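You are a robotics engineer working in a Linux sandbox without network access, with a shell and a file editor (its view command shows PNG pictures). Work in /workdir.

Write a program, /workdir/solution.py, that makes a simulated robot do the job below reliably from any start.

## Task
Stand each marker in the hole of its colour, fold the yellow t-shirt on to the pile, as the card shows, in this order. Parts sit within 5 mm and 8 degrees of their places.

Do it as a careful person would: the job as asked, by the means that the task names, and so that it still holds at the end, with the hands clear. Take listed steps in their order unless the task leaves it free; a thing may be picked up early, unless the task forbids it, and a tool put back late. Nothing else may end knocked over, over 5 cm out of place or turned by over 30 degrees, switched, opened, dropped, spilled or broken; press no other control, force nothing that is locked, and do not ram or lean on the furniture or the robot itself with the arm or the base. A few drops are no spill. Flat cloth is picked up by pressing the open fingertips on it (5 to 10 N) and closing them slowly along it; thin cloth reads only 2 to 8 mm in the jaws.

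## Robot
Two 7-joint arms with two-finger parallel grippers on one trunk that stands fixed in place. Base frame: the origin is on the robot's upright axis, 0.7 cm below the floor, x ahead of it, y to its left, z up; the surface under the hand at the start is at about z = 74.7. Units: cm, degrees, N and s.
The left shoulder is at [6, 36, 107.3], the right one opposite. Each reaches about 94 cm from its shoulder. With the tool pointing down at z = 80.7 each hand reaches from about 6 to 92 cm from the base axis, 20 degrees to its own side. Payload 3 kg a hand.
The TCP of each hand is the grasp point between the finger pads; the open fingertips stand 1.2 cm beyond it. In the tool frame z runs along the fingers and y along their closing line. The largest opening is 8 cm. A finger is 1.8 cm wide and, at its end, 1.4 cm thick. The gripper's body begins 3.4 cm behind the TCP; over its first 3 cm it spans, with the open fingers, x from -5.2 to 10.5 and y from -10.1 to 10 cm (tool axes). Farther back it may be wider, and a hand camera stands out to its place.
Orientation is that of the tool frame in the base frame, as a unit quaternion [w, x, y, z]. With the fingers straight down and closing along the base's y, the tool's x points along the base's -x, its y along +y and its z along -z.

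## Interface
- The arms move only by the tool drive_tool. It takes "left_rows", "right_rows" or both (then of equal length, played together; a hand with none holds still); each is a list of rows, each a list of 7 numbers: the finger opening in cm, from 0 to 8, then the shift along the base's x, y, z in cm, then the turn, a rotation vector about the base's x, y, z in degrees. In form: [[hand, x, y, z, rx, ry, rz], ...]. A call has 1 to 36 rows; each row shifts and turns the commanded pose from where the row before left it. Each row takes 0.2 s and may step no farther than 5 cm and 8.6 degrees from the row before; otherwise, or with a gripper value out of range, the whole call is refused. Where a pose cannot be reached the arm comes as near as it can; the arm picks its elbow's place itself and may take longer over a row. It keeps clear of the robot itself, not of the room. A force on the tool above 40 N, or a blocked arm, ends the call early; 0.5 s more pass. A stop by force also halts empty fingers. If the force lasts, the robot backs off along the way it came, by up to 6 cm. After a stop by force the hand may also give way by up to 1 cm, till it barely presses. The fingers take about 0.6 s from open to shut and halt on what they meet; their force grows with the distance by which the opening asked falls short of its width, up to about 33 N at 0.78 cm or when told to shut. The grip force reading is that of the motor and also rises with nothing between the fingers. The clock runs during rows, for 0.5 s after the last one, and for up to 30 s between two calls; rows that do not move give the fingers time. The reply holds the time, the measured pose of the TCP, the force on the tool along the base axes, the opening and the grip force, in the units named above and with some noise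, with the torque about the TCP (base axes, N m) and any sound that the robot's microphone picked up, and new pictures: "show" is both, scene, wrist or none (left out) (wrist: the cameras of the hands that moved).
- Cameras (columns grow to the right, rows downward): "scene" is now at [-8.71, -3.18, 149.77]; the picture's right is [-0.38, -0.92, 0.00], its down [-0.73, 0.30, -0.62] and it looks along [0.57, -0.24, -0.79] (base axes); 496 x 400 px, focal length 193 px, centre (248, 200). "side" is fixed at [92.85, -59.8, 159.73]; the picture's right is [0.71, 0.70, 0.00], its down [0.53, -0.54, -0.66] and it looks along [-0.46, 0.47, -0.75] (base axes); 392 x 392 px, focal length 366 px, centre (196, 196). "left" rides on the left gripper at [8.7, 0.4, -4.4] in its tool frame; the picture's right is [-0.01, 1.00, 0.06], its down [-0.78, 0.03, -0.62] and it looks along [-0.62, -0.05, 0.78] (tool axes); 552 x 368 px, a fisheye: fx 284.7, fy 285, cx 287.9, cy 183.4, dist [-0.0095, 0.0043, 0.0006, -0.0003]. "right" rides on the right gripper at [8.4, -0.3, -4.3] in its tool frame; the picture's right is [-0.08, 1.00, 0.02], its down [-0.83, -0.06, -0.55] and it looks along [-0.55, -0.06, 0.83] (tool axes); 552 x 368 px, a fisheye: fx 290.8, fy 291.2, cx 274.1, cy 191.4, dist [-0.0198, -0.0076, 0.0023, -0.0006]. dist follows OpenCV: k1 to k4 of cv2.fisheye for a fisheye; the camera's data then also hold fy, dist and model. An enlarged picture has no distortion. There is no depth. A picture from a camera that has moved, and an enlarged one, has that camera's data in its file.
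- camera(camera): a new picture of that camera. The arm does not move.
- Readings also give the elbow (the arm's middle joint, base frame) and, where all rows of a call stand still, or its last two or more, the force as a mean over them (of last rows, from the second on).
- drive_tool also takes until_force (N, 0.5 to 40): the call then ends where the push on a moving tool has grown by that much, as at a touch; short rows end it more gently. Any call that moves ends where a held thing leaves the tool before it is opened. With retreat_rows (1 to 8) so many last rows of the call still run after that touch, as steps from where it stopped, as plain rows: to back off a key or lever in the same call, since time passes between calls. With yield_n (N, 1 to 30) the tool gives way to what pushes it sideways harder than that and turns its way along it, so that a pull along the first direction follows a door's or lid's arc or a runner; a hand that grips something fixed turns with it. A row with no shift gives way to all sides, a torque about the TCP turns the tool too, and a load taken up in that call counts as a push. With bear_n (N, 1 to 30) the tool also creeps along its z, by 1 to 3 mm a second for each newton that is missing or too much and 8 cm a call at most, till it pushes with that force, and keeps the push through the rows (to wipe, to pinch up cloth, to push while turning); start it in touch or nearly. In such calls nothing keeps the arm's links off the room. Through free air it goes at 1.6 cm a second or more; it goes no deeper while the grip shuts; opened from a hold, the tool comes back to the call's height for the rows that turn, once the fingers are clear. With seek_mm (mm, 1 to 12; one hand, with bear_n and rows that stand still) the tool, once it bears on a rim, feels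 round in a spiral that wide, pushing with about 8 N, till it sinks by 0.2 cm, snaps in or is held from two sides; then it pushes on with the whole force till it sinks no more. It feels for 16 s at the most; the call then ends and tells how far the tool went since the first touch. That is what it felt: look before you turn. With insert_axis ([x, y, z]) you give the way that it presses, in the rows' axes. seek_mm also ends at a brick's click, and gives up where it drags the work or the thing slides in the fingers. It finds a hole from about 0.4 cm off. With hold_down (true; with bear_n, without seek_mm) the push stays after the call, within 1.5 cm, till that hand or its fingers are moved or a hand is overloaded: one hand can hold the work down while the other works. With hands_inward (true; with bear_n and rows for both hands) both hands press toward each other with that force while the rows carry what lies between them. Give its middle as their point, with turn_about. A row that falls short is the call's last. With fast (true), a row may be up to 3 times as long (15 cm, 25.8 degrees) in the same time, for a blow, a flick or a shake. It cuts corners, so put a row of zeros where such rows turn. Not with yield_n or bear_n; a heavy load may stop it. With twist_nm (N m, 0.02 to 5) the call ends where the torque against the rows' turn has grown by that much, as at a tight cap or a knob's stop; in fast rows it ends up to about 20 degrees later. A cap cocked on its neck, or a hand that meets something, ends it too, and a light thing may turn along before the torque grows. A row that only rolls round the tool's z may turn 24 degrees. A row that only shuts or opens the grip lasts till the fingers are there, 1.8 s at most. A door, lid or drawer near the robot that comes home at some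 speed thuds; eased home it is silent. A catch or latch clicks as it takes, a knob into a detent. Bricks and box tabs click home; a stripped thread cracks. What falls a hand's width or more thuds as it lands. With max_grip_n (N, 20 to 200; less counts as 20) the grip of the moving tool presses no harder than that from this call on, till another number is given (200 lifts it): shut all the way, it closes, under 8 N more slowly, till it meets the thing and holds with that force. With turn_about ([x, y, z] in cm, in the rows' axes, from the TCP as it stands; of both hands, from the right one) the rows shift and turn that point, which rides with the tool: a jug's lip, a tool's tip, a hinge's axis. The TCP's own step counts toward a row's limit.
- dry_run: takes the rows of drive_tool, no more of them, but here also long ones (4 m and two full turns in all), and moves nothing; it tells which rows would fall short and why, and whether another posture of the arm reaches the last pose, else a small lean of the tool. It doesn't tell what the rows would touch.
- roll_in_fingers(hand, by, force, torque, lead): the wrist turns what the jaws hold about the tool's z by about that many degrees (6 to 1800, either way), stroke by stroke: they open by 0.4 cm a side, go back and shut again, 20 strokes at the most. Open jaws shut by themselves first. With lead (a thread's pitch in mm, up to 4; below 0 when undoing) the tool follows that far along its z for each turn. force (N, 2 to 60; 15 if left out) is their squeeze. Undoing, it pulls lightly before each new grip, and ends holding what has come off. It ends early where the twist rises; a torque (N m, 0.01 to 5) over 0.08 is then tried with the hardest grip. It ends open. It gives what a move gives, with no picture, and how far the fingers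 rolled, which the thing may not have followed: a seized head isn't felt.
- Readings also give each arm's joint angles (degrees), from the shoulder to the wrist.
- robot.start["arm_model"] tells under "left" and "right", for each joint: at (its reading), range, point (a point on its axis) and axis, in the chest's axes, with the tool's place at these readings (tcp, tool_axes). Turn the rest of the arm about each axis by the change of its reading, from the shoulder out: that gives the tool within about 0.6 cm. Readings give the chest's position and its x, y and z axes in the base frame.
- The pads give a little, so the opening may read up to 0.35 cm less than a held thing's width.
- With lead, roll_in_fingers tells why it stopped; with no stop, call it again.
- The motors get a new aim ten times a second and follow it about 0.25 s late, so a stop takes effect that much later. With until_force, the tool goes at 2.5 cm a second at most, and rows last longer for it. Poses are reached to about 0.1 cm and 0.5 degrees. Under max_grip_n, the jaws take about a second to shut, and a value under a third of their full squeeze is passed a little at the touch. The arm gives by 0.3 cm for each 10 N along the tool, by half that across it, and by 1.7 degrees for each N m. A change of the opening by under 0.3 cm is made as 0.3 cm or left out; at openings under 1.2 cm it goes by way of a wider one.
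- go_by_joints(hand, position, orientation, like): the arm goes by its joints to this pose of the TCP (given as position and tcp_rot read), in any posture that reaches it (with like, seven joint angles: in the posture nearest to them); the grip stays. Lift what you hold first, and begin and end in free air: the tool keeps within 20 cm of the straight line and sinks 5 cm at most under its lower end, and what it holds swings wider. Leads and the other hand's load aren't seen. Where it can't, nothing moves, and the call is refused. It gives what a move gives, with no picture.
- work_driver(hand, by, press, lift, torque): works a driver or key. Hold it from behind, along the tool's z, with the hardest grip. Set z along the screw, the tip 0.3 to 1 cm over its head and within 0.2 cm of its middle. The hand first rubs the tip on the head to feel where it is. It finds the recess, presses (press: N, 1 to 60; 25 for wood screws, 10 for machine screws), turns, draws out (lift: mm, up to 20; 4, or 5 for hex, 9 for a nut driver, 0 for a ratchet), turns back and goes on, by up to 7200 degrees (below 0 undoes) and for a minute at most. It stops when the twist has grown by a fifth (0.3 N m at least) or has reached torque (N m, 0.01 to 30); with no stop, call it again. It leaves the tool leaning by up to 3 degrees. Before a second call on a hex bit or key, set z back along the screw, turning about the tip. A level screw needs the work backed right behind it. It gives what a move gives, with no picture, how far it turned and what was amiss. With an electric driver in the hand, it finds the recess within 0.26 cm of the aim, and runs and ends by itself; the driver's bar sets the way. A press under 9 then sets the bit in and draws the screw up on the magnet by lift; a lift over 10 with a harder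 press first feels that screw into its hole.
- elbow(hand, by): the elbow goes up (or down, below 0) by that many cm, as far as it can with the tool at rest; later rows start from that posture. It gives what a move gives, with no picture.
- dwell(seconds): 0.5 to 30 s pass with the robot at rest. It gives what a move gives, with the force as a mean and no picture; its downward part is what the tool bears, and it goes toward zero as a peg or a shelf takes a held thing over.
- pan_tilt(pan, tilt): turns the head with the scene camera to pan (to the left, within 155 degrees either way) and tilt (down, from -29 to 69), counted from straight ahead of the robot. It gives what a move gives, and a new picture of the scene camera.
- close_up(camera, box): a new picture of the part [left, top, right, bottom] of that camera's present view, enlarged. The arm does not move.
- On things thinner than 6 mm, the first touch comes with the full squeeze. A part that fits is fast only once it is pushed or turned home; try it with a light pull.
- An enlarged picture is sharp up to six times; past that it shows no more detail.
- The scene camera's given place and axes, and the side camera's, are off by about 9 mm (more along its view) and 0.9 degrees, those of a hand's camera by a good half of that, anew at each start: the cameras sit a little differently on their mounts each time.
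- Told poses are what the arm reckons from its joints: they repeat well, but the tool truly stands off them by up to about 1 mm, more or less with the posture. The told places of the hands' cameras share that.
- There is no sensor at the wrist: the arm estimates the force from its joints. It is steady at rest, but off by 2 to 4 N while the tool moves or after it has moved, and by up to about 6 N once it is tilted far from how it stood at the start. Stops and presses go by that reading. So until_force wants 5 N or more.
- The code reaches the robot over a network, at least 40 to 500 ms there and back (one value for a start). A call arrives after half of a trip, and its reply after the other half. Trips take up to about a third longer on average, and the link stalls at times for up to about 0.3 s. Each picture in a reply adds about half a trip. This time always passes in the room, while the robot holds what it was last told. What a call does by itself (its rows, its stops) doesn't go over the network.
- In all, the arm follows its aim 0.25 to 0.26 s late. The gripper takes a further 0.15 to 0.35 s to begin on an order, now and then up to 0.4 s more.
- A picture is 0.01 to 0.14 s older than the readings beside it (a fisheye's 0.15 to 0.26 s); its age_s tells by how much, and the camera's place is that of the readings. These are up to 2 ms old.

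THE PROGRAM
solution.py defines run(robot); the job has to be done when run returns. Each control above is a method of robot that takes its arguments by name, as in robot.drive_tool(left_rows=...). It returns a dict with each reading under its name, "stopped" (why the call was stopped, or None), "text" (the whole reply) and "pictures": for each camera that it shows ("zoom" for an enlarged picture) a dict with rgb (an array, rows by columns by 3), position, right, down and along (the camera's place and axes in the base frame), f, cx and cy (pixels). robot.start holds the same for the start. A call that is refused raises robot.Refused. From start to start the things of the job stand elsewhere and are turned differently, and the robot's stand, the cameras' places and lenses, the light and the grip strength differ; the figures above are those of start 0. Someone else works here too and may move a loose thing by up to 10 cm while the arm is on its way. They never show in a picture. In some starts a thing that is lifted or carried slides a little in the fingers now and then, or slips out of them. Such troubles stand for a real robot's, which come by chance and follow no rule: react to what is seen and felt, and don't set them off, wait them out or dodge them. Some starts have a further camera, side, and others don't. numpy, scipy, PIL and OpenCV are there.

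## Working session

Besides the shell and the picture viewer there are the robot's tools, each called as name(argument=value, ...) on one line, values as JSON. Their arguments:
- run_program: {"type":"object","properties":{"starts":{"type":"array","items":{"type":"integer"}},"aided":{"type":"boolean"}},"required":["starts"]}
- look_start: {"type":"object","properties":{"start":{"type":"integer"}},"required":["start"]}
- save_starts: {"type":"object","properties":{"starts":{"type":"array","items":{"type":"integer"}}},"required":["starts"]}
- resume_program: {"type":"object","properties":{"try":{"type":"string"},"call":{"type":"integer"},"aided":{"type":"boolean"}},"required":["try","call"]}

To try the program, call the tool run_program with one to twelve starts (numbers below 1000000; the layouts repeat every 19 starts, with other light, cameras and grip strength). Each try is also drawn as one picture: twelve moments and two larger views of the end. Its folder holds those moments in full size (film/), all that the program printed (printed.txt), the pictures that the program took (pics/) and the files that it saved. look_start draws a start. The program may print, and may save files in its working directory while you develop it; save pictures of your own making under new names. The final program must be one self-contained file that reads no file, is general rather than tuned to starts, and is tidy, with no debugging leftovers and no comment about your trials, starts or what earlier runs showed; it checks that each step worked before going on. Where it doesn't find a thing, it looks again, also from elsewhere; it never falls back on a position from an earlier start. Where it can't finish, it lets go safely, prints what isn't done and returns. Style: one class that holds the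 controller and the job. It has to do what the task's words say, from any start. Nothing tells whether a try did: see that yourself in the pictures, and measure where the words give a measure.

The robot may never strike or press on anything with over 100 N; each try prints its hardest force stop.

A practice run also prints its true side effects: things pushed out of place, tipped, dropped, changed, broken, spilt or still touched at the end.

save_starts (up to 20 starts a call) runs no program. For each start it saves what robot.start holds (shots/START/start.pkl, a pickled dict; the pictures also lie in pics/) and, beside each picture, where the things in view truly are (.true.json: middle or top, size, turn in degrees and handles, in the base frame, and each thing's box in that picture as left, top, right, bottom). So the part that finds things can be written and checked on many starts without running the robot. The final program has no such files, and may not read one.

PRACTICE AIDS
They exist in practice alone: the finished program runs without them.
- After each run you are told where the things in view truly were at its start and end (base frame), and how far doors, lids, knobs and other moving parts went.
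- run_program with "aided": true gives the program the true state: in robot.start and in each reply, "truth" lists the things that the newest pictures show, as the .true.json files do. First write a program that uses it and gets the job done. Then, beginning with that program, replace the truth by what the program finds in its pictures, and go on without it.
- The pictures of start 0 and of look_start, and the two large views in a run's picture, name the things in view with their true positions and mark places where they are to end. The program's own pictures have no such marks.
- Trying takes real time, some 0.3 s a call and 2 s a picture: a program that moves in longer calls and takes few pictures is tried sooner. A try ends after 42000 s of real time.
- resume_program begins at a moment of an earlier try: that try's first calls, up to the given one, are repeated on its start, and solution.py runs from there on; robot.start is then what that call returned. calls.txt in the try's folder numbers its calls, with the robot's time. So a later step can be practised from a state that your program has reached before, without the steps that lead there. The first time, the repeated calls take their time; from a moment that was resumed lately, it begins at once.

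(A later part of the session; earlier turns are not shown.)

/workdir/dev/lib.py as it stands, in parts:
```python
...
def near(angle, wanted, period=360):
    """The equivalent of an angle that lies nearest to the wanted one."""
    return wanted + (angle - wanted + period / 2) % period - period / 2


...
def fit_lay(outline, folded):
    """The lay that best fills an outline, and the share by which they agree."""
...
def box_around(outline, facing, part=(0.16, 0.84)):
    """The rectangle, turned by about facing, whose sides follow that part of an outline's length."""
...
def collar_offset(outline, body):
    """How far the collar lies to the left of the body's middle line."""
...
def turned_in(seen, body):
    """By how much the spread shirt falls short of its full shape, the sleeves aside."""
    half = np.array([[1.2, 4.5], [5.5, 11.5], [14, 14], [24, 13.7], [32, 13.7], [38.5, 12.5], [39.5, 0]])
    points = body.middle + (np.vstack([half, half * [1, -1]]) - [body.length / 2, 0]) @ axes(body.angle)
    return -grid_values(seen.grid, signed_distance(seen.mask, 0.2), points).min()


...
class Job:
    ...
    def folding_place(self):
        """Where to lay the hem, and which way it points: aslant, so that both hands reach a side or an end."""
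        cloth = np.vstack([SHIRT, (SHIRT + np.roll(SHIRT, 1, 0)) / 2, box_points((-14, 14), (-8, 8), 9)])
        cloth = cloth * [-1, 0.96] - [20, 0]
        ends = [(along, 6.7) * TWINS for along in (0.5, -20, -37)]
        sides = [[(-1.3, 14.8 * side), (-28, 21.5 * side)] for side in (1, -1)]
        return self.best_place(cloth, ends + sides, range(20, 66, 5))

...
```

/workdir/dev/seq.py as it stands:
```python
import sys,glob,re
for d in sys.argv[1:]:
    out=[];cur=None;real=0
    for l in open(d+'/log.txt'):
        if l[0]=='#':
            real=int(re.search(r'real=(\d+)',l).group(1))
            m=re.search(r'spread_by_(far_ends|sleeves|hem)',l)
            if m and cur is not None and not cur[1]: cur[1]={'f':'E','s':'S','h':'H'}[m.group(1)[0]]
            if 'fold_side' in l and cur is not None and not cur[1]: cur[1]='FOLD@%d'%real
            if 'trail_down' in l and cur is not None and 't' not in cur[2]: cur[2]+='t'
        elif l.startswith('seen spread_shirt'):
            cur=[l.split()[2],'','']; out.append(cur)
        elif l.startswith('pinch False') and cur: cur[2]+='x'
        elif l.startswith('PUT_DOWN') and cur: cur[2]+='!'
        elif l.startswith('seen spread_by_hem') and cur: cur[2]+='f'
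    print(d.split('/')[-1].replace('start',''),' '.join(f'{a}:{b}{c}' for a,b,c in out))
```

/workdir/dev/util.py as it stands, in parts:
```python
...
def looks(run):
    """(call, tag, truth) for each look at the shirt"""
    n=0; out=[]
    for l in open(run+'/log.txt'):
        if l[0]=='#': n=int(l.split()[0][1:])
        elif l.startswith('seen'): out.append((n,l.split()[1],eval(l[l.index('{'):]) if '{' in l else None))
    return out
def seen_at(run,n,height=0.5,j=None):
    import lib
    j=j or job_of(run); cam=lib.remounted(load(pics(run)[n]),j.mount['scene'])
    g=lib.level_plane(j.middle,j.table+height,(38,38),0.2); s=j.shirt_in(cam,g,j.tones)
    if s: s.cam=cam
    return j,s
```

```bash
cd /workdir; python3 dev/seq.py runs/034_*; ls runs/034_start104 | head -100; cat dev/util.py; cat vs.py
```

```text
034_100 296:Et 493:E 996:H 1464:xxx! 1465:H 1314:FOLD@1903
034_101 360:E 740:H 919:S 980:H 1411:FOLD@2068
034_102 356:Et 529:E 921:S 1072:Hf 1352:FOLD@2248t! 534:E 590:S 781:S 1017:H 1368:FOLD@5110t!
034_104 330:Et 550:E 1067:S 1149:Hf 1447:H 1440:H 1447:S 1121:H 1503:H 1463:H 1462:S 1056:H 1470:H 1459:H 1468:S 1129:H 1489:H 1448:H! 1477:H
034_105 337:E 715:S 1034:H 1458:FOLD@1774
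034_107 332:Et 597:S 900:S 1077:H 1339:FOLD@2139
034_110 352:Et 515:E! 434:E 884:Hf 1421:FOLD@2736
034_111 331:E 775:S 729:E 848:S! 531:E 462:E 541:Et! 275:Et!!!!!!
034_112 301:E 1019:Hf 1410:FOLD@1893!t! 324:E 866:S 1055:H 1356:FOLD@4846!
034_113 321:E 947:S 1052:Hf 1441:FOLD@2248x
034_115 275:Et 528:E 1017:S 1171:H 1434:FOLD@1911!!!!! 449:Et 436:E 1145:Hf 1415:FOLD@4352!
034_116 346:E 764:S 996:H 1422:FOLD@2055
calls.txt
film
film.png
log.txt
pics
printed.txt
solution.py
state_127.pkl
state_135.pkl
state_141.pkl
state_149.pkl
state_158.pkl
state_168.pkl
state_178.pkl
state_188.pkl
state_198.pkl
state_208.pkl
state_218.pkl
state_227.pkl
state_237.pkl
state_246.pkl
state_256.pkl
state_266.pkl
state_276.pkl
state_286.pkl
state_296.pkl
state_305.pkl
state_320.pkl
v127_spread_shirt.png
v131_hang.png
v135_spread_shirt.png
v139_hang.png
v141_spread_by_far_ends.png
v149_spread_shirt.png
v158_spread_shirt.png
v163_hang.png
v168_spread_by_hem.png
v173_hang.png
v178_spread_shirt.png
v183_hang.png
v188_spread_shirt.png
v193_hang.png
v198_spread_shirt.png
v208_spread_shirt.png
v213_hang.png
v218_spread_shirt.png
v222_hang.png
v227_spread_shirt.png
v232_hang.png
v237_spread_shirt.png
v246_spread_shirt.png
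v251_hang.png
v256_spread_shirt.png
v261_hang.png
v266_spread_shirt.png
v271_hang.png
v276_spread_shirt.png
v286_spread_shirt.png
v291_hang.png
v296_spread_shirt.png
v300_hang.png
v305_spread_shirt.png
v310_hang.png
v320_spread_shirt.png
v324_hang.png
import json,glob,sys,os
import numpy as np, cv2
from PIL import Image
def load(f):
    f=f.replace('.png','')
    c=json.load(open(f+'.json'))
    for k in ('position','right','down','along','dist'):
        if k in c: c[k]=np.array(c[k],float)
    c['rgb']=np.array(Image.open(f+'.png').convert('RGB'))
    return c
def sheet(ims,n,out='/workdir/tmp/a.png',labels=None):
    ims=[np.dstack([i]*3) if i.ndim==2 else i for i in ims]
    h=max(i.shape[0] for i in ims);w=max(i.shape[1] for i in ims)
    M=np.zeros((h*((len(ims)+n-1)//n),w*min(n,len(ims)),3),np.uint8)
    for k,i in enumerate(ims):
        M[k//n*h:k//n*h+i.shape[0],k%n*w:k%n*w+i.shape[1]]=i
        if labels: cv2.putText(M,str(labels[k]),(k%n*w+2,k//n*h+12),0,.42,(255,255,255),1)
    Image.fromarray(M).save(out)
def offline(run):
    """Job after the survey, rebuilt from a run's pictures."""
    import lib,pickle
    from lib import at,remounted,HANDS
    fs=[f for f in sorted(glob.glob(run+'/pics/*.png')) if '/000_' not in f]
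    P=[load(f) for f in fs[:19]]
    j=lib.Job.__new__(lib.Job); j.mount={n:np.zeros(6) for n in HANDS+('scene',)}; j.table=74.2
    class R:
        def pan_tilt(s,**k): return {'pictures':{'scene':P.pop(0)}}
        def close_up(s,**k): return {'pictures':{'zoom':P.pop(0)}}
        def camera(s,camera): return {'pictures':{camera:P.pop(0)}}
    j.robot=R(); j.park=j.move=j.travel=j.feel_table=lambda *a,**k:True
    while P[1]['rgb'].shape==P[0]['rgb'].shape and abs(P[1]['f']-P[0]['f'])<1: P.pop(0)
    keep=P[2]
    j.survey(); P[:]=[keep]
    return j
def job_of(run):
    import lib,pickle
    j=lib.Job.__new__(lib.Job); j.__dict__.update(pickle.load(open(sorted(glob.glob(run+'/state_*.pkl'),key=os.path.getmtime)[0],'rb'))); return j
def draw_lay(im,g,lay,col):
    import lib
    for f in lib.flaps(lay): cv2.polylines(im,[np.round(lib.grid_pixels(g,f)).astype(np.int32)],True,col,1)
def pics(run):
    """call number -> picture file"""
    fs=sorted((f for f in glob.glob(run+'/pics/*.png') if '/000_' not in f),key=lambda f:int(os.path.basename(f).split('_')[0]))
    ns=[int(l.split()[0][1:]) for l in open(run+'/log.txt') if l[0]=='#' and l.split()[3] in ('close_up','camera','pan_tilt')]
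    return dict(zip(ns,fs))
def looks(run):
    """(call, tag, truth) for each look at the shirt"""
    n=0; out=[]
    for l in open(run+'/log.txt'):
        if l[0]=='#': n=int(l.split()[0][1:])
        elif l.startswith('seen'): out.append((n,l.split()[1],eval(l[l.index('{'):]) if '{' in l else None))
    return out
def seen_at(run,n,height=0.5,j=None):
    import lib
    j=j or job_of(run); cam=lib.remounted(load(pics(run)[n]),j.mount['scene'])
    g=lib.level_plane(j.middle,j.table+height,(38,38),0.2); s=j.shirt_in(cam,g,j.tones)
    if s: s.cam=cam
    return j,s
import sys,glob
sys.path.insert(0,'/workdir/dev')
from util import *
# vs.py scale ncol pattern...
sc=float(sys.argv[1]); n=int(sys.argv[2]); fs=sys.argv[3:]
def get(f):
    im=np.array(Image.open(f).convert('RGB'))
    if im.shape[0]==380 and 'top' not in f: c=im.shape[1]//2; im=im[45:345,c-150:c+150]
    elif im.shape[1]==380: im=cv2.resize(im,None,fx=300/380,fy=300/380,interpolation=cv2.INTER_AREA)
    return cv2.resize(im,None,fx=sc,fy=sc,interpolation=cv2.INTER_AREA if sc<1 else cv2.INTER_CUBIC)
sheet([get(f) for f in fs],n,labels=[f.split('/')[1].split('_',1)[1].replace('start','s')+' '+f.split('/')[-1][1:-4].replace('spread_','').replace('fold_','') for f in fs])
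```

```bash
cd /workdir/dev; cat > t104.py <<'E'
import sys
from util import *
import lib
from lib import *
np.set_printoptions(precision=2,suppress=True)
run=sys.argv[1]
for n,tag,t in looks(run):
    if tag!='spread_shirt': continue
    j,s=seen_at(run,n)
    if s.area<1200: continue
    lay,share=fit_lay(s.outline,False)
    body=box_around(s.outline, near(lay[2]+180,0),(0.52,0.92))
    print(n,round(s.area),round(share,3),lay[:4],'turned',round(turned_in(s,body),2),'collar',round(collar_offset(s.outline,body),2),s.face_up,'ang',round(body.angle,1),round(body.length,1),round(body.width,1))
print(j.middle, j.folding_place(), j.table_edge, j.table_angle)
E
python3 t104.py ../runs/034_start104; cd ..; python3 vs.py 1.1 4 runs/034_start104/v{178,188,198,218,227,237,256,266}_spread_shirt.png
```

```text
178 1447 0.947 [  51.15   -8.16 -115.21    1.02] turned 12.39 collar 0.2 False ang 68.3 58.2 31.9
188 1440 0.936 [  50.48   -8.16 -117.02    1.02] turned 10.72 collar -2.8 False ang 60.0 56.7 31.6
198 1447 0.929 [  50.17   -7.94 -115.41    1.02] turned 9.71 collar -2.8 False ang 60.1 57.6 32.0
218 1503 0.937 [  50.61   -9.23 -113.45    1.03] turned 8.94 collar 0.7 False ang 67.6 54.1 32.1
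227 1463 0.928 [  50.6    -7.99 -114.82    1.03] turned 11.38 collar -3.1 False ang 61.2 56.9 32.3
237 1462 0.925 [  49.94   -7.93 -114.86    1.03] turned 10.72 collar -2.5 False ang 61.6 56.5 32.3
256 1470 0.924 [  50.5    -9.3  -114.68    1.03] turned 9.5 collar -1.7 False ang 63.3 54.9 32.6
266 1459 0.924 [  50.14   -8.4  -115.83    1.03] turned 10.22 collar -2.8 False ang 60.2 57.3 32.5
276 1468 0.921 [  50.21   -8.09 -115.31    1.03] turned 11.04 collar -2.9 False ang 61.2 56.0 32.8
296 1489 0.923 [  51.45   -9.73 -113.      1.05] turned 10.16 collar -2.5 False ang 64.0 55.9 32.6
305 1448 0.925 [  49.55   -8.28 -115.97    1.03] turned 9.67 collar -2.9 False ang 60.5 57.4 32.2
320 1477 0.919 [  49.9    -8.25 -114.67    1.04] turned 10.42 collar -3.2 False ang 61.3 57.7 32.6
[55.   -8.71] (array([58.92,  9.56]), 65) [31.3  0. ] -7.5
```

View /workdir/tmp/a.png

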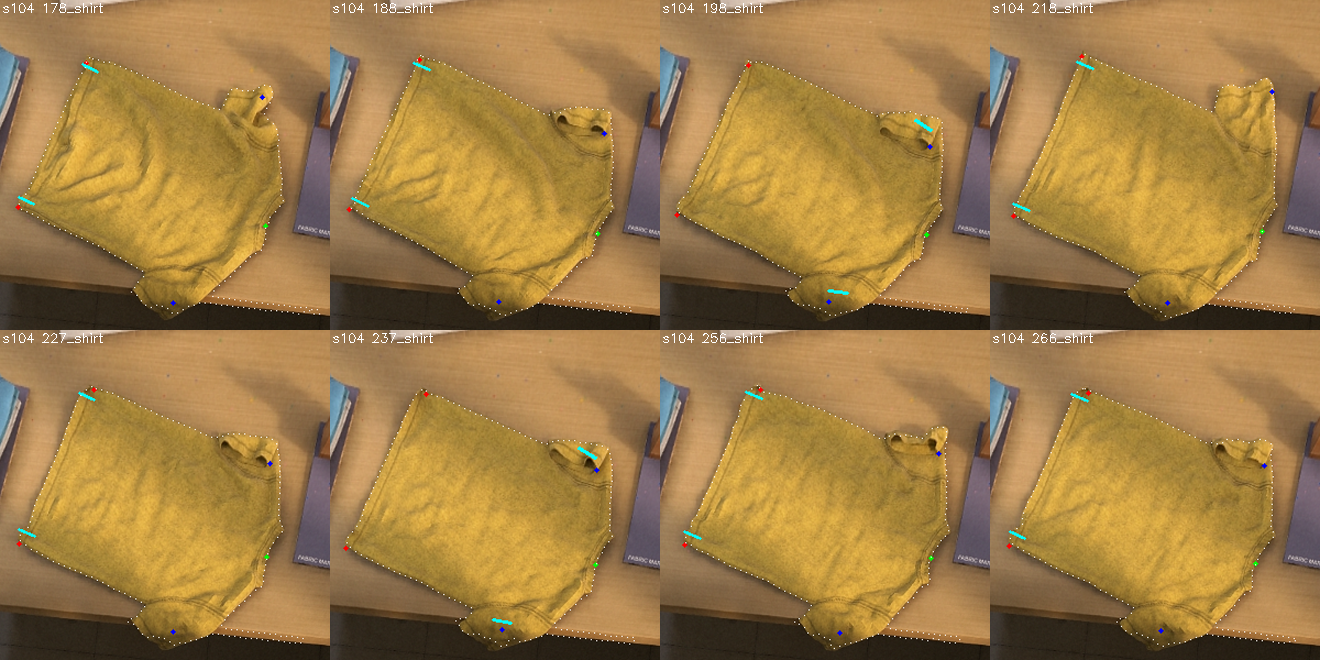

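```bash
cd /workdir; ls runs/034_start100 | grep ^v; grep -n -E "^pinch|PUT_DOWN" runs/034_start100/log.txt | cut -c1-260; python3 vs.py 1.3 3 $(ls runs/034_start100/v*_{spread_shirt,fold_side}.png | sort | sed -n 4,9p)
```

```text
v124_spread_shirt.png
v128_hang.png
v132_spread_shirt.png
v136_hang.png
v138_spread_by_far_ends.png
v147_spread_shirt.png
v152_hang.png
v158_spread_shirt.png
v164_fold_side.png
v170_fold_side.png
v176_fold_side.png
v182_spread_shirt.png
v187_hang.png
v194_spread_shirt.png
v201_fold_sides.png
v211_look_at_strip.png
v220_fold_hem_up.png
v235_take_packet.png
v245_square_up.png
v251_square_up.png
v255_square_up.png
v262_square_up.png
v282_square_up.png
v286_square_up.png
130:pinch True {'right': array([ 33.15,  22.56,  75.09, 148.11,   0.  ,   0.  ,   3.6 ])} [0.27]
142:pinch True {'left': array([  52.17,   23.59,   75.09, -128.9 ,    0.  ,    0.  ,    3.6 ])} [0.46]
151:pinch True {'right': array([48.11,  3.01, 75.09, 97.45,  0.  ,  0.  ,  3.6 ])} [0.44]
164:pinch True {'left': array([ 54.01,  34.23,  75.09, -81.23,   0.  ,   0.  ,   3.  ]), 'right': array([58.44,  6.96, 75.09, 98.77,  0.  ,  0.  ,  3.  ])} [0.19, 0.17]
184:pinch False {'left': array([  49.69,   30.47,   75.09, -145.35,    0.  ,    0.  ,    3.  ]), 'right': array([23.31, 20.78, 75.09, 34.65,  0.  ,  0.  ,  3.  ])} [7.79, 7.75]
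193:pinch False {'left': array([  49.93,   30.2 ,   75.09, -145.46,    0.  ,    0.  ,    3.4 ]), 'right': array([23.57, 20.47, 75.09, 34.54,  0.  ,  0.  ,  3.4 ])} [7.79, 7.75]
202:pinch False {'left': array([  50.17,   29.83,   75.09, -145.54,    0.  ,    0.  ,    3.8 ]), 'right': array([23.82, 20.16, 75.09, 34.46,  0.  ,  0.  ,  3.8 ])} [7.79, 7.79]
205:PUT_DOWN a side of the t-shirt could not be pinched
218:pinch True {'left': array([ 52.2 ,  30.67,  75.09, -55.7 ,   0.  ,   0.  ,   3.  ]), 'right': array([ 66.3 ,   7.15,  75.09, -11.96,   0.  ,   0.  ,   3.4 ])} [0.19, 0.2]
235:pinch True {'left': array([  48.14,   29.4 ,   75.09, -134.49,    0.  ,    0.  ,    3.  ]), 'right': array([23.95, 11.65, 75.09, 45.51,  0.  ,  0.  ,  3.  ])} [0.39, 0.19]
244:pinch True {'left': array([  65.23,    8.29,   75.09, -132.98,    0.  ,    0.  ,    3.  ]), 'right': array([ 49.39, -12.72,  75.83,  27.02, -10.  ,   0.  ,   3.  ])} [0.39, 0.19]
257:pinch True {'left': array([ 53.92,  25.79,  75.35, -45.99, -23.74,   0.  ,   3.8 ]), 'right': array([ 62.08,  15.43,  75.15, 134.01,  -3.74,   0.  ,   3.8 ])} [0.48, 0.48]
290:pinch True {'left': array([ 36.56,  10.89,  75.55, -43.49, -12.04, -10.  ,   4.4 ]), 'right': array([ 47.01,   0.98,  75.55, 136.51, -12.04,  10.  ,   4.4 ])} [0.83, 0.8]
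```

View /workdir/tmp/a.png

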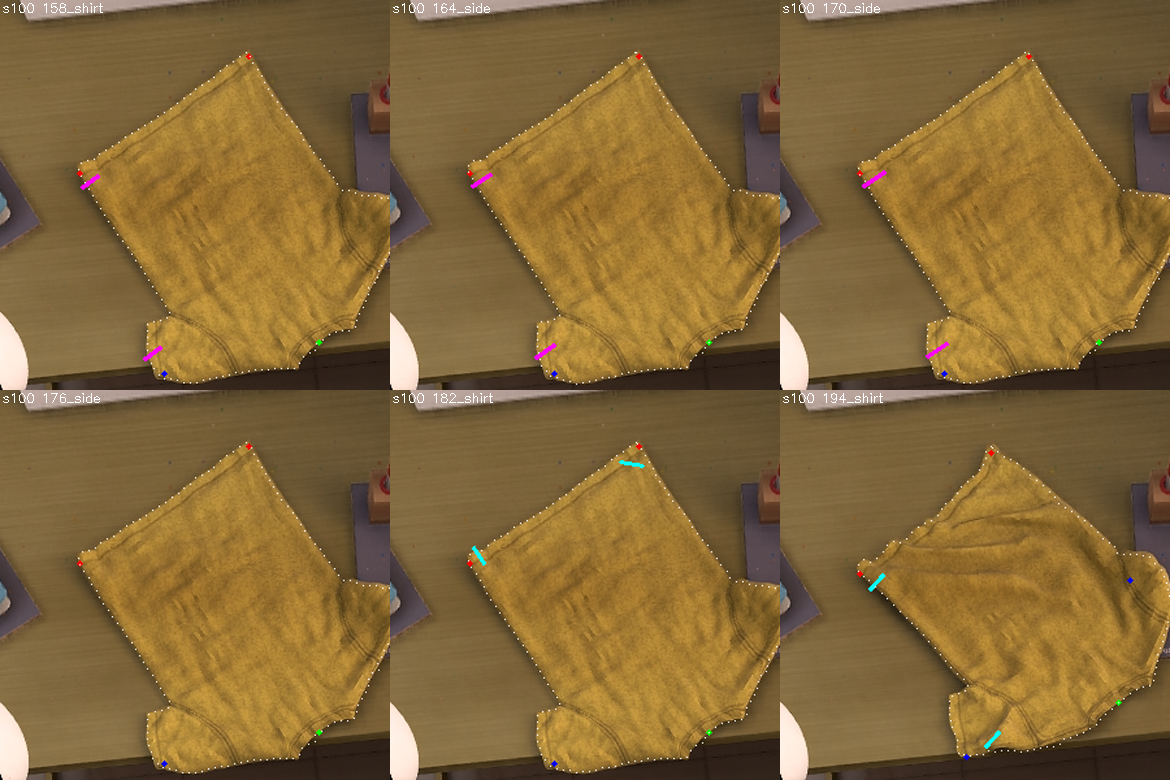

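```bash
cd /workdir; sed -n 174,194p runs/034_start100/log.txt | cut -c1-520; sed -n 228,236p runs/034_start100/log.txt | cut -c1-420
```

```text
#158 t=373.7 real=1401 close_up head_picture<head_picture<look_at_shirt 
seen spread_shirt 1464 False {'name': 'yellow t-shirt', 'centre': [41.1, 6.6, 73.7], 'corners': [[19.3, 16.3, 72.3], [43.3, -18.0, 75.9], [69.0, 6.0, 74.3], [51.1, 32.0, 74.5]], 'top_z': 77.5, 'own_corners': [[51.1, 32.0, 74.5], [69.0, 6.0, 74.3], [43.4, -17.8, 74.8], [20.3, 19.1, 71.3]], 'lies_open': 0.96, 'neck': [25.0, -4.8, 73.5]}
fit False [  42.07    7.1  -145.85    1.04    3.08   97.89] 0.958
box [42.36  7.29] [34.65 44.88 31.86]
#159 t=379.6 real=1406 drive_tool travel<come_to<pinch l[48.95, 31.45, 91.68] F[0.0, 2.7, 0.7] gap2.98 q[18, -4, -12, 150, -2, 34, -131] r[23.7, 17.63, 91.23] F[1.2, -0.4, -0.2] gap2.99 q[-43, -39, 111, 121, 46, 54, 8] STOP stopped in row 21 (left hand): the arm was blocked (arm near the other arm); the commanded pose is now the measured one
   TEXT left joints allow a turn about the tool's z of: [80.0, -250.0] | right joints allow a turn about the tool's z of: [110.0, -240.0] | stops so far: 1 | stopped in row 21 (left hand): the arm was blocked (arm near the other arm); the commanded pose is now the measured one
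#160 t=381.3 real=1407 elbow raise_elbows<travel<come_to r[23.68, 17.52, 91.23] F[0.5, -0.8, -0.2] gap2.99 q[-66, -21, 137, 123, 21, 43, 25] 
#161 t=383.7 real=1409 drive_tool let_go<pinch<pinch l[48.93, 31.29, 100.76] F[-1.7, 0.6, 0.4] gap3.49 q[18, -15, -11, 145, -4, 50, -129] r[23.66, 17.54, 100.27] F[0.4, -0.1, -0.2] gap3.49 q[-59, -11, 129, 120, 11, 54, 31] 
#162 t=388.8 real=1412 drive_tool travel<park<let_go l[30.05, 47.85, 120.02] F[0.4, 0.0, 1.6] gap7.79 q[-25, -53, -1, 144, -1, 90, -26] r[29.92, -48.18, 120.05] F[0.5, 0.6, -0.2] gap7.75 q[-122, 85, 145, 138, -41, 119, 32] 
#163 t=394.8 real=1417 go_by_joints unwind<park<let_go r[29.99, -47.96, 120.0] F[-0.9, -0.8, -0.6] gap7.75 q[-26, -54, -1, 144, 0, 89, -26] 
pinch False {'left': array([  49.69,   30.47,   75.09, -145.35,    0.  ,    0.  ,    3.  ]), 'right': array([23.31, 20.78, 75.09, 34.65,  0.  ,  0.  ,  3.  ])} [7.79, 7.75]
#164 t=394.8 real=1417 close_up head_picture<head_picture<look_at_shirt 
seen fold_side 1464 False {'name': 'yellow t-shirt', 'centre': [41.1, 6.6, 73.7], 'corners': [[19.3, 16.3, 72.3], [43.3, -18.0, 75.9], [69.0, 6.0, 74.3], [51.1, 32.0, 74.5]], 'top_z': 77.5, 'own_corners': [[51.1, 32.0, 74.5], [69.0, 6.0, 74.3], [43.4, -17.8, 74.8], [20.3, 19.1, 71.3]], 'lies_open': 0.96, 'neck': [25.0, -4.8, 73.5]}
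#165 t=400.6 real=1421 drive_tool travel<come_to<pinch l[49.13, 30.99, 91.65] F[0.5, 2.9, 0.6] gap3.38 q[18, -4, -12, 149, -2, 35, -131] r[23.94, 17.43, 91.64] F[1.1, 0.0, -0.3] gap3.55 q[-42, -40, 109, 121, 48, 55, 7] STOP stopped in row 21 (left hand): the arm was blocked (arm near the other arm); the commanded pose is now the measured one
   TEXT left joints allow a turn about the tool's z of: [80.0, -250.0] | right joints allow a turn about the tool's z of: [100.0, -240.0] | stops so far: 2 | stopped in row 21 (left hand): the arm was blocked (arm near the other arm); the commanded pose is now the measured one
#166 t=402.5 real=1422 elbow raise_elbows<travel<come_to r[23.86, 17.39, 91.63] F[0.3, 0.7, -1.3] gap3.55 q[-71, -19, 142, 124, 17, 43, 27] 
#167 t=404.5 real=1424 drive_tool let_go<pinch<pinch l[49.05, 30.87, 100.75] F[-1.2, 0.9, -0.2] gap3.38 q[18, -15, -11, 145, -4, 50, -130] r[23.84, 17.35, 100.66] F[-0.6, 0.0, -0.9] gap3.55 q[-64, -9, 135, 120, 8, 54, 33] 
#168 t=409.6 real=1428 drive_tool travel<park<let_go l[30.0, 47.91, 120.12] F[-1.8, 0.0, -0.2] gap7.79 q[-25, -53, -1, 144, -1, 90, -25] r[29.92, -48.03, 120.14] F[0.4, -0.6, -0.6] gap7.75 q[-123, 84, 145, 138, -40, 118, 31] 
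#169 t=415.2 real=1432 go_by_joints unwind<park<let_go r[30.0, -47.97, 120.05] F[0.1, -0.9, -0.4] gap7.75 q[-26, -53, -1, 144, 0, 90, -26] 
pinch False {'left': array([  49.93,   30.2 ,   75.09, -145.46,    0.  ,    0.  ,    3.4 ]), 'right': array([23.57, 20.47, 75.09, 34.54,  0.  ,  0.  ,  3.4 ])} [7.79, 7.75]
#170 t=415.2 real=1432 close_up head_picture<head_picture<look_at_shirt 
#193 t=489.6 real=1729 go_by_joints unwind<park<let_go r[29.97, -48.01, 119.99] F[0.1, -0.5, -1.0] gap7.96 q[-25, -53, -1, 144, -1, 90, -26] 
#194 t=489.6 real=1729 close_up head_picture<head_picture<look_at_shirt 
seen spread_shirt 1314 False {'name': 'yellow t-shirt', 'centre': [43.3, 5.8, 74.0], 'corners': [[21.2, 15.7, 74.2], [43.3, -16.1, 74.7], [68.7, 11.3, 73.8], [49.4, 32.1, 74.1]], 'top_z': 77.4, 'own_corners': [[49.4, 32.1, 74.1], [68.1, 11.9, 74.5], [48.5, -9.5, 73.7], [21.2, 15.7, 74.2]], 'lies_open': 0.87, 'neck': [29.6, -7.8, 73.6]}
fit False [  43.74    6.33 -137.99    0.98   -1.38  100.06] 0.937
box [44.95  6.45] [45.51 45.28 29.16]
#195 t=496.3 real=1740 drive_tool travel<come_to<pinch l[48.17, 29.45, 75.09] F[0.1, 0.9, 0.2] gap2.98 q[13, 24, -3, 148, 8, 8, -132] r[24.09, 11.65, 75.03] F[0.4, 0.5, -0.8] gap2.96 q[-60, -45, 135, 127, 64, 34, -19] 
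#196 t=509.4 real=1868 drive_tool gather<pinch<pinch l[48.32, 29.41, 74.83] F[0.4, 0.9, 6.5] gap0.39 q[13, 25, -2, 148, 8, 7, -132] r[24.14, 11.68, 74.78] F[0.9, -0.9, 7.1] gap0.19 q[-60, -46, 135, 127, 64, 34, -19] 
pinch True {'left': array([  48.14,   29.4 ,   75.09, -134.49,    0.  ,    0.  ,    3.  ]), 'right': array([23.95, 11.65, 75.09, 45.51,  0.  ,  0.  ,  3.  ])} [0.39, 0.19]
#197 t=512.5 real=1903 drive_tool carry<fold_over<fold_side l[53.91, 23.64, 76.7] F[-1.6, -1.4, -0.5] gap0.36 q[30, 36, -12, 115, -7, 57, -110] r[35.66, 0.04, 77.31] F[0.2, 0.2, 1.1] gap0.19 q[-90, -36, 135, 133, 79, 56, -63] 
```

```bash
cd /workdir; grep -n -E "^pinch|PUT_DOWN|TEXT|^seen|STOP|^hang" runs/034_start111/log.txt | cut -c1-330 | tail -48; python3 vs.py 1.0 4 $(ls runs/034_start111/v*.png | sort | sed -n 4,15p)
```

```text
133:hanging False False 39.4 27.9 [34.22 32.42 17.72 19.42]
136:seen spread_by_far_ends 267 False {'name': 'yellow t-shirt', 'centre': [44.6, 9.1, 80.7], 'corners': [[40.5, 25.1, 74.8], [44.8, -5.8, 89.6], [45.6, -5.2, 90.8], [46.6, 28.1, 75.2]], 'top_z': 94.1, 'own_corners': [[46.6, 28.1, 75.2], [48.7, 16.6, 74.4], [46.5, 6.8, 76.2], [51.0, 9.9, 74.3]], 'lies_open': 0.23, 'neck': [45.5,
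139:pinch True {'left': array([  46.01,   25.59,   76.02, -109.33,    0.  ,    0.  ,    3.6 ])} [0.39]
141:#134 t=265.9 real=753 drive_tool draw_apart<spread_ends<spread_by_far_ends l[52.91, 42.5, 113.84] F[-1.2, -2.8, -1.8] gap0.39 q[-10, -15, 2, 125, 0, 70, -98] r[53.02, -0.07, 113.92] F[-0.2, 3.8, 0.9] gap0.45 q[-82, -12, 114, 102, 11, 74, -61] STOP stopped in row 25 (right hand): the force on the tool changed by as much as wa
148:seen spread_shirt 775 True {'name': 'yellow t-shirt', 'centre': [38.5, 24.2, 75.0], 'corners': [[30.5, 5.3, 76.1], [44.5, 7.2, 74.8], [53.1, 36.4, 75.3], [32.3, 50.5, 75.0]], 'top_z': 77.9, 'own_corners': [[34.6, 51.9, 75.9], [52.6, 35.2, 74.4], [45.0, 8.2, 74.5], [51.0, 23.4, 74.8]], 'lies_open': 0.53, 'neck': [34.3, 7.4, 7
153:pinch True {'left': array([51.88, 35.15, 76.02, 17.07,  0.  ,  0.  ,  3.4 ]), 'right': array([32.49,  7.59, 76.02, 52.24,  0.  ,  0.  ,  3.4 ])} [0.49, 0.65]
155:#144 t=307.4 real=1158 drive_tool draw_apart<spread_ends<spread_by_sleeves l[52.87, 39.99, 113.88] F[1.4, -5.2, -1.8] gap0.23 q[-113, 36, 121, 124, -31, 78, -69] r[52.94, 2.5, 113.95] F[-1.1, 4.5, -1.0] gap0.46 q[-19, 18, 67, 97, -17, 76, -39] STOP stopped in row 8 (left hand): the force on the tool changed by as much as was
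163:seen spread_shirt 729 False {'name': 'yellow t-shirt', 'centre': [38.0, 30.0, 75.2], 'corners': [[29.4, 8.5, 75.8], [31.8, 9.6, 75.4], [56.3, 46.6, 75.3], [32.9, 49.6, 76.0]], 'top_z': 78.1, 'own_corners': [[56.3, 46.6, 75.3], [38.2, 49.7, 75.4], [43.8, 19.3, 75.1], [34.5, 37.4, 77.3]], 'lies_open': 0.5, 'neck': [30.7, 12.7,
168:pinch True {'left': array([ 56.45,  40.3 ,  76.02, -12.17,   0.  ,   0.  ,   3.6 ])} [0.39]
171:hanging False False 47.2 62.9 [ 5.22 18.22 42.82 33.72]
175:seen spread_by_far_ends 454 True {'name': 'yellow t-shirt', 'centre': [45.5, 32.5, 78.9], 'corners': [[43.8, 18.6, 75.2], [49.2, 13.7, 75.3], [52.7, 38.9, 75.2], [42.6, 45.4, 93.1]], 'top_z': 97.4, 'own_corners': [[44.2, 40.4, 92.2], [47.4, 36.6, 80.4], [43.0, 29.8, 74.3], [52.8, 27.6, 76.5]], 'lies_open': 0.24, 'neck': [48.
178:pinch True {'right': array([ 49.36,  17.43,  76.02, 102.99,   0.  ,   0.  ,   3.6 ])} [0.45]
180:#162 t=373.7 real=1727 drive_tool draw_apart<spread_ends<spread_by_far_ends l[53.04, 42.75, 113.92] F[2.0, -5.6, -1.4] gap0.33 q[-2, -15, -6, 125, -2, 70, -97] r[52.95, -0.36, 114.02] F[1.0, 4.6, -1.7] gap0.43 q[3, 6, 36, 102, -4, 73, -50] STOP stopped in row 27 (left hand): the force on the tool changed by as much as was as
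186:seen spread_shirt 848 True {'name': 'yellow t-shirt', 'centre': [39.3, 26.6, 75.0], 'corners': [[28.9, 6.5, 77.5], [45.4, 12.3, 75.2], [56.8, 36.5, 74.6], [33.2, 51.4, 74.4]], 'top_z': 77.7, 'own_corners': [[39.7, 49.9, 74.4], [49.4, 41.8, 74.4], [46.1, 13.1, 74.6], [53.2, 24.2, 75.0]], 'lies_open': 0.57, 'neck': [31.5, 10.2
191:pinch True {'left': array([53.85, 35.93, 76.02, 10.16,  0.  ,  0.  ,  3.4 ]), 'right': array([30.92,  9.51, 76.02, 58.59,  0.  ,  0.  ,  3.4 ])} [0.43, 0.4]
193:#171 t=414.0 real=2100 drive_tool draw_apart<spread_ends<spread_by_sleeves l[52.97, 42.32, 113.95] F[0.0, -0.9, -1.6] gap0.0 q[-55, -21, 42, 124, 14, 72, -110] r[52.92, 0.2, 113.92] F[-0.9, -0.1, -0.8] gap0.38 q[-8, 9, 49, 101, -8, 74, -47] STOP stopped in row 11 (left hand): the held thing left the tool; the commanded pose 
196:PUT_DOWN the t-shirt slipped out of the fingers
202:seen spread_shirt 531 False {'name': 'yellow t-shirt', 'centre': [48.4, 10.9, 75.8], 'corners': [[28.9, 6.4, 74.5], [60.8, 2.3, 74.9], [61.9, 17.8, 75.3], [31.5, 14.2, 76.2]], 'top_z': 80.3, 'own_corners': [[60.2, 4.1, 74.8], [64.0, 10.5, 76.0], [44.9, 9.5, 75.6], [54.6, 10.7, 79.1]], 'lies_open': 0.34, 'neck': [30.4, 10.5, 
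206:pinch True {'right': array([31.42,  8.27, 76.02, 27.62,  0.  ,  0.  ,  3.6 ])} [0.49]
209:hanging False False 40.0 28.0 [43.42 40.02 13.32 26.52]
212:seen spread_by_far_ends 510 False {'name': 'yellow t-shirt', 'centre': [47.3, 11.8, 78.7], 'corners': [[40.3, 0.9, 84.2], [44.9, -4.2, 92.2], [63.4, 27.4, 74.5], [48.6, 30.0, 75.2]], 'top_z': 93.6, 'own_corners': [[53.7, 30.9, 75.8], [50.7, 28.7, 77.5], [39.1, 6.0, 79.8], [48.6, 16.1, 77.2]], 'lies_open': 0.34, 'neck': [44.2
215:pinch True {'left': array([ 53.77,  29.1 ,  76.02, -95.34,   0.  ,   0.  ,   3.6 ])} [0.43]
222:seen spread_shirt 462 False {'name': 'yellow t-shirt', 'centre': [35.8, 27.3, 75.7], 'corners': [[31.4, 5.6, 75.9], [33.6, 5.0, 76.4], [45.7, 45.6, 74.4], [33.6, 52.4, 75.8]], 'top_z': 79.1, 'own_corners': [[34.1, 52.7, 76.7], [32.8, 46.4, 75.4], [36.2, 18.6, 74.3], [32.8, 33.0, 74.3]], 'lies_open': 0.32, 'neck': [32.1, 8.5,
226:pinch True {'right': array([33.09,  9.83, 76.02, 82.43,  0.  ,  0.  ,  3.6 ])} [0.73]
229:hanging False False 39.2 27.9 [39.72 33.42 12.92 26.42]
232:seen spread_by_far_ends 446 False {'name': 'yellow t-shirt', 'centre': [46.2, 11.0, 79.4], 'corners': [[42.7, -4.6, 90.9], [45.3, -5.0, 91.4], [57.4, 26.2, 75.1], [45.1, 34.2, 75.2]], 'top_z': 93.6, 'own_corners': [[46.0, 34.5, 75.8], [43.0, 28.5, 75.4], [42.0, -0.9, 78.2], [44.8, 13.8, 74.3]], 'lies_open': 0.28, 'neck': [42
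235:pinch True {'left': array([ 47.26,  29.95,  76.02, -99.93,   0.  ,   0.  ,   3.6 ])} [0.43]
237:#202 t=532.4 real=3414 drive_tool draw_apart<spread_ends<spread_by_far_ends l[52.85, 42.38, 113.83] F[0.5, -2.6, -0.2] gap0.42 q[-17, -15, 8, 125, 2, 70, -100] r[52.91, 0.14, 113.99] F[-0.5, 1.9, 0.8] gap0.49 q[-78, -15, 109, 101, 15, 75, -63] STOP stopped in row 19 (right hand): the force on the tool changed by as much as w
244:seen spread_shirt 541 False {'name': 'yellow t-shirt', 'centre': [35.8, 27.1, 75.4], 'corners': [[30.4, 5.2, 75.6], [31.4, 4.8, 76.1], [42.7, 45.7, 75.0], [32.9, 52.8, 74.9]], 'top_z': 78.0, 'own_corners': [[33.6, 53.4, 75.6], [34.1, 45.5, 74.3], [40.5, 13.4, 74.3], [48.4, 28.4, 74.3]], 'lies_open': 0.38, 'neck': [32.0, 8.7,
248:pinch True {'right': array([32.23, 10.59, 76.02, 76.99,  0.  ,  0.  ,  3.6 ])} [0.79]
251:hanging False False 38.4 27.9 [38.52 32.72 14.82 21.42]
253:   TEXT right hand out of reach, approached as far as the arm can: row 3 (row 3: joint 3 at its end (1 is at the shoulder); short by 3.0 cm and 2.0 degrees) | right joints allow a turn about the tool's z of: [160.0, -170.0]
255:   TEXT right hand out of reach, approached as far as the arm can: row 1 (row 1: the arm is stretched; short by 3.5 cm and 2.0 degrees) | right joints allow a turn about the tool's z of: [160.0, -170.0]
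257:   TEXT right hand out of reach, approached as far as the arm can: row 1 (row 1: joint 3 at its end (1 is at the shoulder); short by 3.4 cm and 2.0 degrees) | right joints allow a turn about the tool's z of: [160.0, -170.0]
259:   TEXT right hand out of reach, approached as far as the arm can: row 1 (row 1: joint 3 at its end (1 is at the shoulder); short by 3.3 cm and 2.0 degrees) | right joints allow a turn about the tool's z of: [160.0, -170.0]
261:   TEXT right hand out of reach, approached as far as the arm can: row 1 (row 1: joint 3 at its end (1 is at the shoulder); short by 3.2 cm and 2.0 degrees) | right joints allow a turn about the tool's z of: [160.0, -170.0]
262:PUT_DOWN the hands could not carry the t-shirt all the way
268:seen spread_shirt 275 False {'name': 'yellow t-shirt', 'centre': [52.6, 26.1, 77.3], 'corners': [[43.8, 26.7, 78.8], [53.6, 14.4, 74.9], [61.5, 22.3, 76.7], [49.0, 34.8, 75.2]], 'top_z': 83.2, 'own_corners': [[50.2, 29.5, 74.3], [47.7, 26.3, 74.3], [51.9, 23.6, 76.3], [55.0, 25.8, 75.4]], 'lies_open': 0.17, 'neck': [55.3, 19
272:pinch True {'right': array([55.2 , 17.67, 76.02, 86.19,  0.  ,  0.  ,  3.6 ])} [0.72]
275:hanging False False 36.2 27.9 [35.42 30.62  8.02 21.52]
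277:   TEXT right hand out of reach, approached as far as the arm can: row 4 (row 4: the arm is stretched; short by 2.9 cm and 2.0 degrees) | right joints allow a turn about the tool's z of: [150.0, -180.0]
279:   TEXT right hand out of reach, approached as far as the arm can: row 1 (row 1: the arm is stretched; short by 2.1 cm and 1.0 degrees) | right joints allow a turn about the tool's z of: [150.0, -180.0]
285:PUT_DOWN the yellow t-shirt is not to be seen
294:PUT_DOWN the yellow t-shirt is not to be seen
303:PUT_DOWN the yellow t-shirt is not to be seen
312:PUT_DOWN the yellow t-shirt is not to be seen
321:PUT_DOWN the yellow t-shirt is not to be seen
330:PUT_DOWN the yellow t-shirt is not to be seen
```

View /workdir/tmp/a.png

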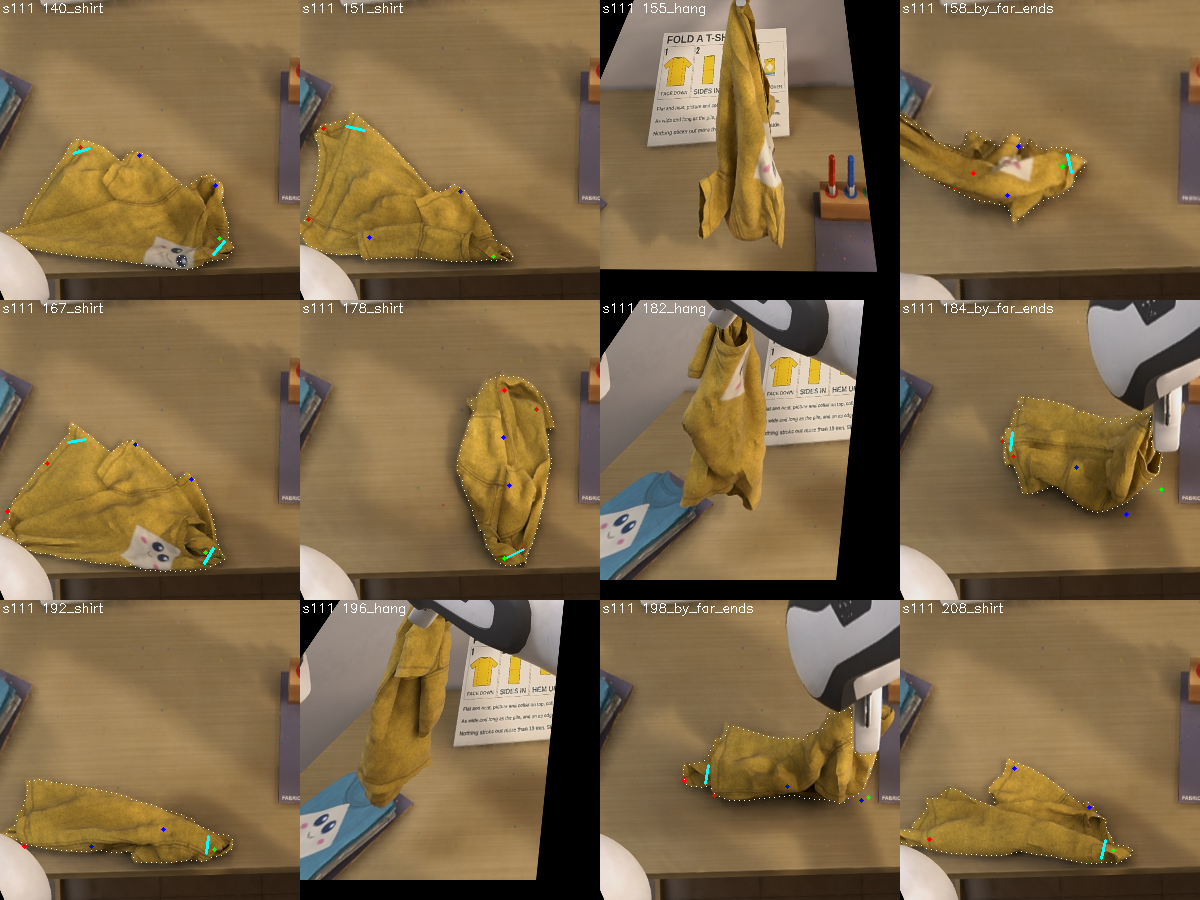

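```bash
cd /workdir; sed -n 249,296p runs/034_start111/log.txt | sed -E 's/ F\[[^]]*\]//g' | cut -c1-250; ls runs/034_start111/film runs/034_start111/pics | tail -40; cat runs/034_start111/printed.txt
```

```text
#211 t=565.0 real=3717 drive_tool carry<hang_from<spread_by_far_ends r[52.9, 31.89, 129.04] gap0.76 q[-94, -41, 125, 57, 44, 53, -51] 
#212 t=565.0 real=3719 close_up head_picture<head_picture<look_at_hanging 
hanging False False 38.4 27.9 [38.52 32.72 14.82 21.42]
#213 t=567.0 real=3748 drive_tool carry<trail_down<spread_by_far_ends r[54.79, 38.95, 123.74] gap0.76 q[-114, -61, 142, 23, 38, 51, -40] 
   TEXT right hand out of reach, approached as far as the arm can: row 3 (row 3: joint 3 at its end (1 is at the shoulder); short by 3.0 cm and 2.0 degrees) | right joints allow a turn about the tool's z of: [160.0, -170.0]
#214 t=567.9 real=3760 drive_tool carry<trail_down<spread_by_far_ends r[54.78, 39.09, 123.66] gap0.76 q[-113, -60, 142, 25, 38, 50, -40] 
   TEXT right hand out of reach, approached as far as the arm can: row 1 (row 1: the arm is stretched; short by 3.5 cm and 2.0 degrees) | right joints allow a turn about the tool's z of: [160.0, -170.0]
#215 t=569.0 real=3775 drive_tool carry<trail_down<spread_by_far_ends r[54.84, 39.21, 123.45] gap0.76 q[-114, -61, 143, 24, 37, 50, -39] 
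   TEXT right hand out of reach, approached as far as the arm can: row 1 (row 1: joint 3 at its end (1 is at the shoulder); short by 3.4 cm and 2.0 degrees) | right joints allow a turn about the tool's z of: [160.0, -170.0]
#216 t=570.4 real=3791 drive_tool carry<trail_down<spread_by_far_ends r[54.79, 39.33, 123.26] gap0.76 q[-114, -59, 150, 27, 30, 48, -39] 
   TEXT right hand out of reach, approached as far as the arm can: row 1 (row 1: joint 3 at its end (1 is at the shoulder); short by 3.3 cm and 2.0 degrees) | right joints allow a turn about the tool's z of: [160.0, -170.0]
#217 t=571.2 real=3803 drive_tool carry<trail_down<spread_by_far_ends r[54.82, 39.5, 123.05] gap0.76 q[-114, -58, 150, 28, 30, 46, -40] 
   TEXT right hand out of reach, approached as far as the arm can: row 1 (row 1: joint 3 at its end (1 is at the shoulder); short by 3.2 cm and 2.0 degrees) | right joints allow a turn about the tool's z of: [160.0, -170.0]
PUT_DOWN the hands could not carry the t-shirt all the way
#218 t=576.8 real=3877 drive_tool put_down<put_down<spread_shirt r[53.01, 21.22, 84.26] gap0.75 q[-91, -55, 138, 95, 132, 22, -138] 
#219 t=583.4 real=3943 drive_tool let_go<put_down<put_down r[53.04, 21.19, 94.25] gap3.54 q[-89, -43, 138, 100, 114, 18, -126] 
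#220 t=588.3 real=3955 drive_tool travel<park<let_go r[29.94, -48.02, 119.97] gap8.0 q[-48, -55, 13, 144, 11, 91, -40] 
#221 t=589.7 real=3956 go_by_joints unwind<park<let_go r[30.01, -48.0, 120.01] gap8.0 q[-26, -53, -1, 144, 0, 90, -26] 
#222 t=589.7 real=3956 close_up head_picture<head_picture<look_at_shirt 
seen spread_shirt 275 False {'name': 'yellow t-shirt', 'centre': [52.6, 26.1, 77.3], 'corners': [[43.8, 26.7, 78.8], [53.6, 14.4, 74.9], [61.5, 22.3, 76.7], [49.0, 34.8, 75.2]], 'top_z': 83.2, 'own_corners': [[50.2, 29.5, 74.3], [47.7, 26.3, 74.3], [
fit False [  55.43   27.2  -149.21    0.92    1.61   98.92] 0.221
#223 t=595.6 real=3976 drive_tool travel<come_to<pinch r[55.08, 17.6, 76.03] gap3.6 q[26, 61, 29, 77, -34, 50, -22] 
#224 t=604.0 real=4084 drive_tool gather<pinch<pinch r[55.12, 17.66, 75.66] gap0.72 q[26, 62, 29, 77, -34, 49, -22] 
pinch True {'right': array([55.2 , 17.67, 76.02, 86.19,  0.  ,  0.  ,  3.6 ])} [0.72]
#225 t=607.9 real=4141 drive_tool carry<hang_from<spread_by_far_ends r[52.74, 31.81, 128.93] gap0.68 q[32, 36, 39, 59, -30, 49, -22] 
#226 t=607.9 real=4143 close_up head_picture<head_picture<look_at_hanging 
hanging False False 36.2 27.9 [35.42 30.62  8.02 21.52]
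#227 t=609.9 real=4166 drive_tool carry<trail_down<spread_by_far_ends r[55.16, 40.76, 119.8] gap0.68 q[49, 63, 30, 26, -32, 43, -26] 
   TEXT right hand out of reach, approached as far as the arm can: row 4 (row 4: the arm is stretched; short by 2.9 cm and 2.0 degrees) | right joints allow a turn about the tool's z of: [150.0, -180.0]
#228 t=611.2 real=4181 drive_tool carry<trail_down<spread_by_far_ends r[55.2, 40.99, 118.83] gap0.68 q[50, 62, 25, 28, -27, 41, -27] 
   TEXT right hand out of reach, approached as far as the arm can: row 1 (row 1: the arm is stretched; short by 2.1 cm and 1.0 degrees) | right joints allow a turn about the tool's z of: [150.0, -180.0]
#229 t=615.4 real=4233 drive_tool carry<trail_down<spread_by_far_ends r[44.77, 2.08, 78.23] gap0.66 q[22, 32, 20, 126, -25, 26, -28] 
#230 t=617.8 real=4256 drive_tool let_go<trail_down<spread_by_far_ends r[44.79, 1.97, 94.21] gap3.46 q[14, 11, 31, 127, -8, 44, -40] 
#231 t=621.5 real=4283 drive_tool travel<park<let_go r[29.93, -47.87, 120.01] gap7.96 q[-20, -54, -4, 144, -3, 90, -22] 
#232 t=621.5 real=4284 close_up head_picture<head_picture<look_at_shirt 
#233 t=621.5 real=4285 close_up head_picture<head_picture<look_at_shirt 
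PUT_DOWN the yellow t-shirt is not to be seen
#234 t=625.2 real=4302 drive_tool travel<from_above<clear_pile l[63.38, 59.28, 106.58] gap8.0 q[-22, 31, 3, 72, -10, 102, -18] 
#235 t=625.2 real=4304 camera hand_picture<hand_picture<from_above 
#236 t=627.4 real=4312 drive_tool travel<from_above<look_at_pile l[63.37, 59.28, 106.58] gap8.0 q[-22, 31, 3, 72, -10, 102, -18] 
#237 t=627.4 real=4313 camera hand_picture<hand_picture<from_above 
pile namespace(middle=array([57.73, 59.26]), angle=-25.01689910888672, length=22.096370697021484, width=18.254150390625, rims={-1: np.float64(13.2), 1: np.float64(13.099999999999998)}) middle [53.   21.29]
#238 t=630.3 real=4329 drive_tool travel<park<make_packet l[30.0, 47.98, 119.98] gap8.0 q[-25, -53, -1, 144, 0, 90, -26] 
#239 t=630.3 real=4330 close_up head_picture<head_picture<look_at_shirt 
#240 t=630.3 real=4331 close_up head_picture<head_picture<look_at_shirt 
PUT_DOWN the yellow t-shirt is not to be seen
#241 t=634.0 real=4348 drive_tool travel<from_above<clear_pile l[63.35, 59.32, 106.58] gap8.0 q[-21, 32, 3, 72, -10, 102, -18] 
#242 t=634.0 real=4350 camera hand_picture<hand_picture<from_above 
281_left.json
281_left.png
283_zoom.json
283_zoom.png
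284_zoom.json
284_zoom.png
286_left.json
286_left.png
289_left.json
289_left.png
291_zoom.json
291_zoom.png
292_zoom.json
292_zoom.png
294_left.json
294_left.png
296_left.json
296_left.png
298_zoom.json
298_zoom.png
299_zoom.json
299_zoom.png
301_left.json
301_left.png
303_left.json
303_left.png
305_zoom.json
305_zoom.png
306_zoom.json
306_zoom.png
308_left.json
308_left.png
310_left.json
310_left.png
312_zoom.json
312_zoom.png
313_zoom.json
313_zoom.png
314_zoom.json
314_zoom.png
Not done: the t-shirt is not folded on to the pile: the yellow t-shirt is not to be seen
```

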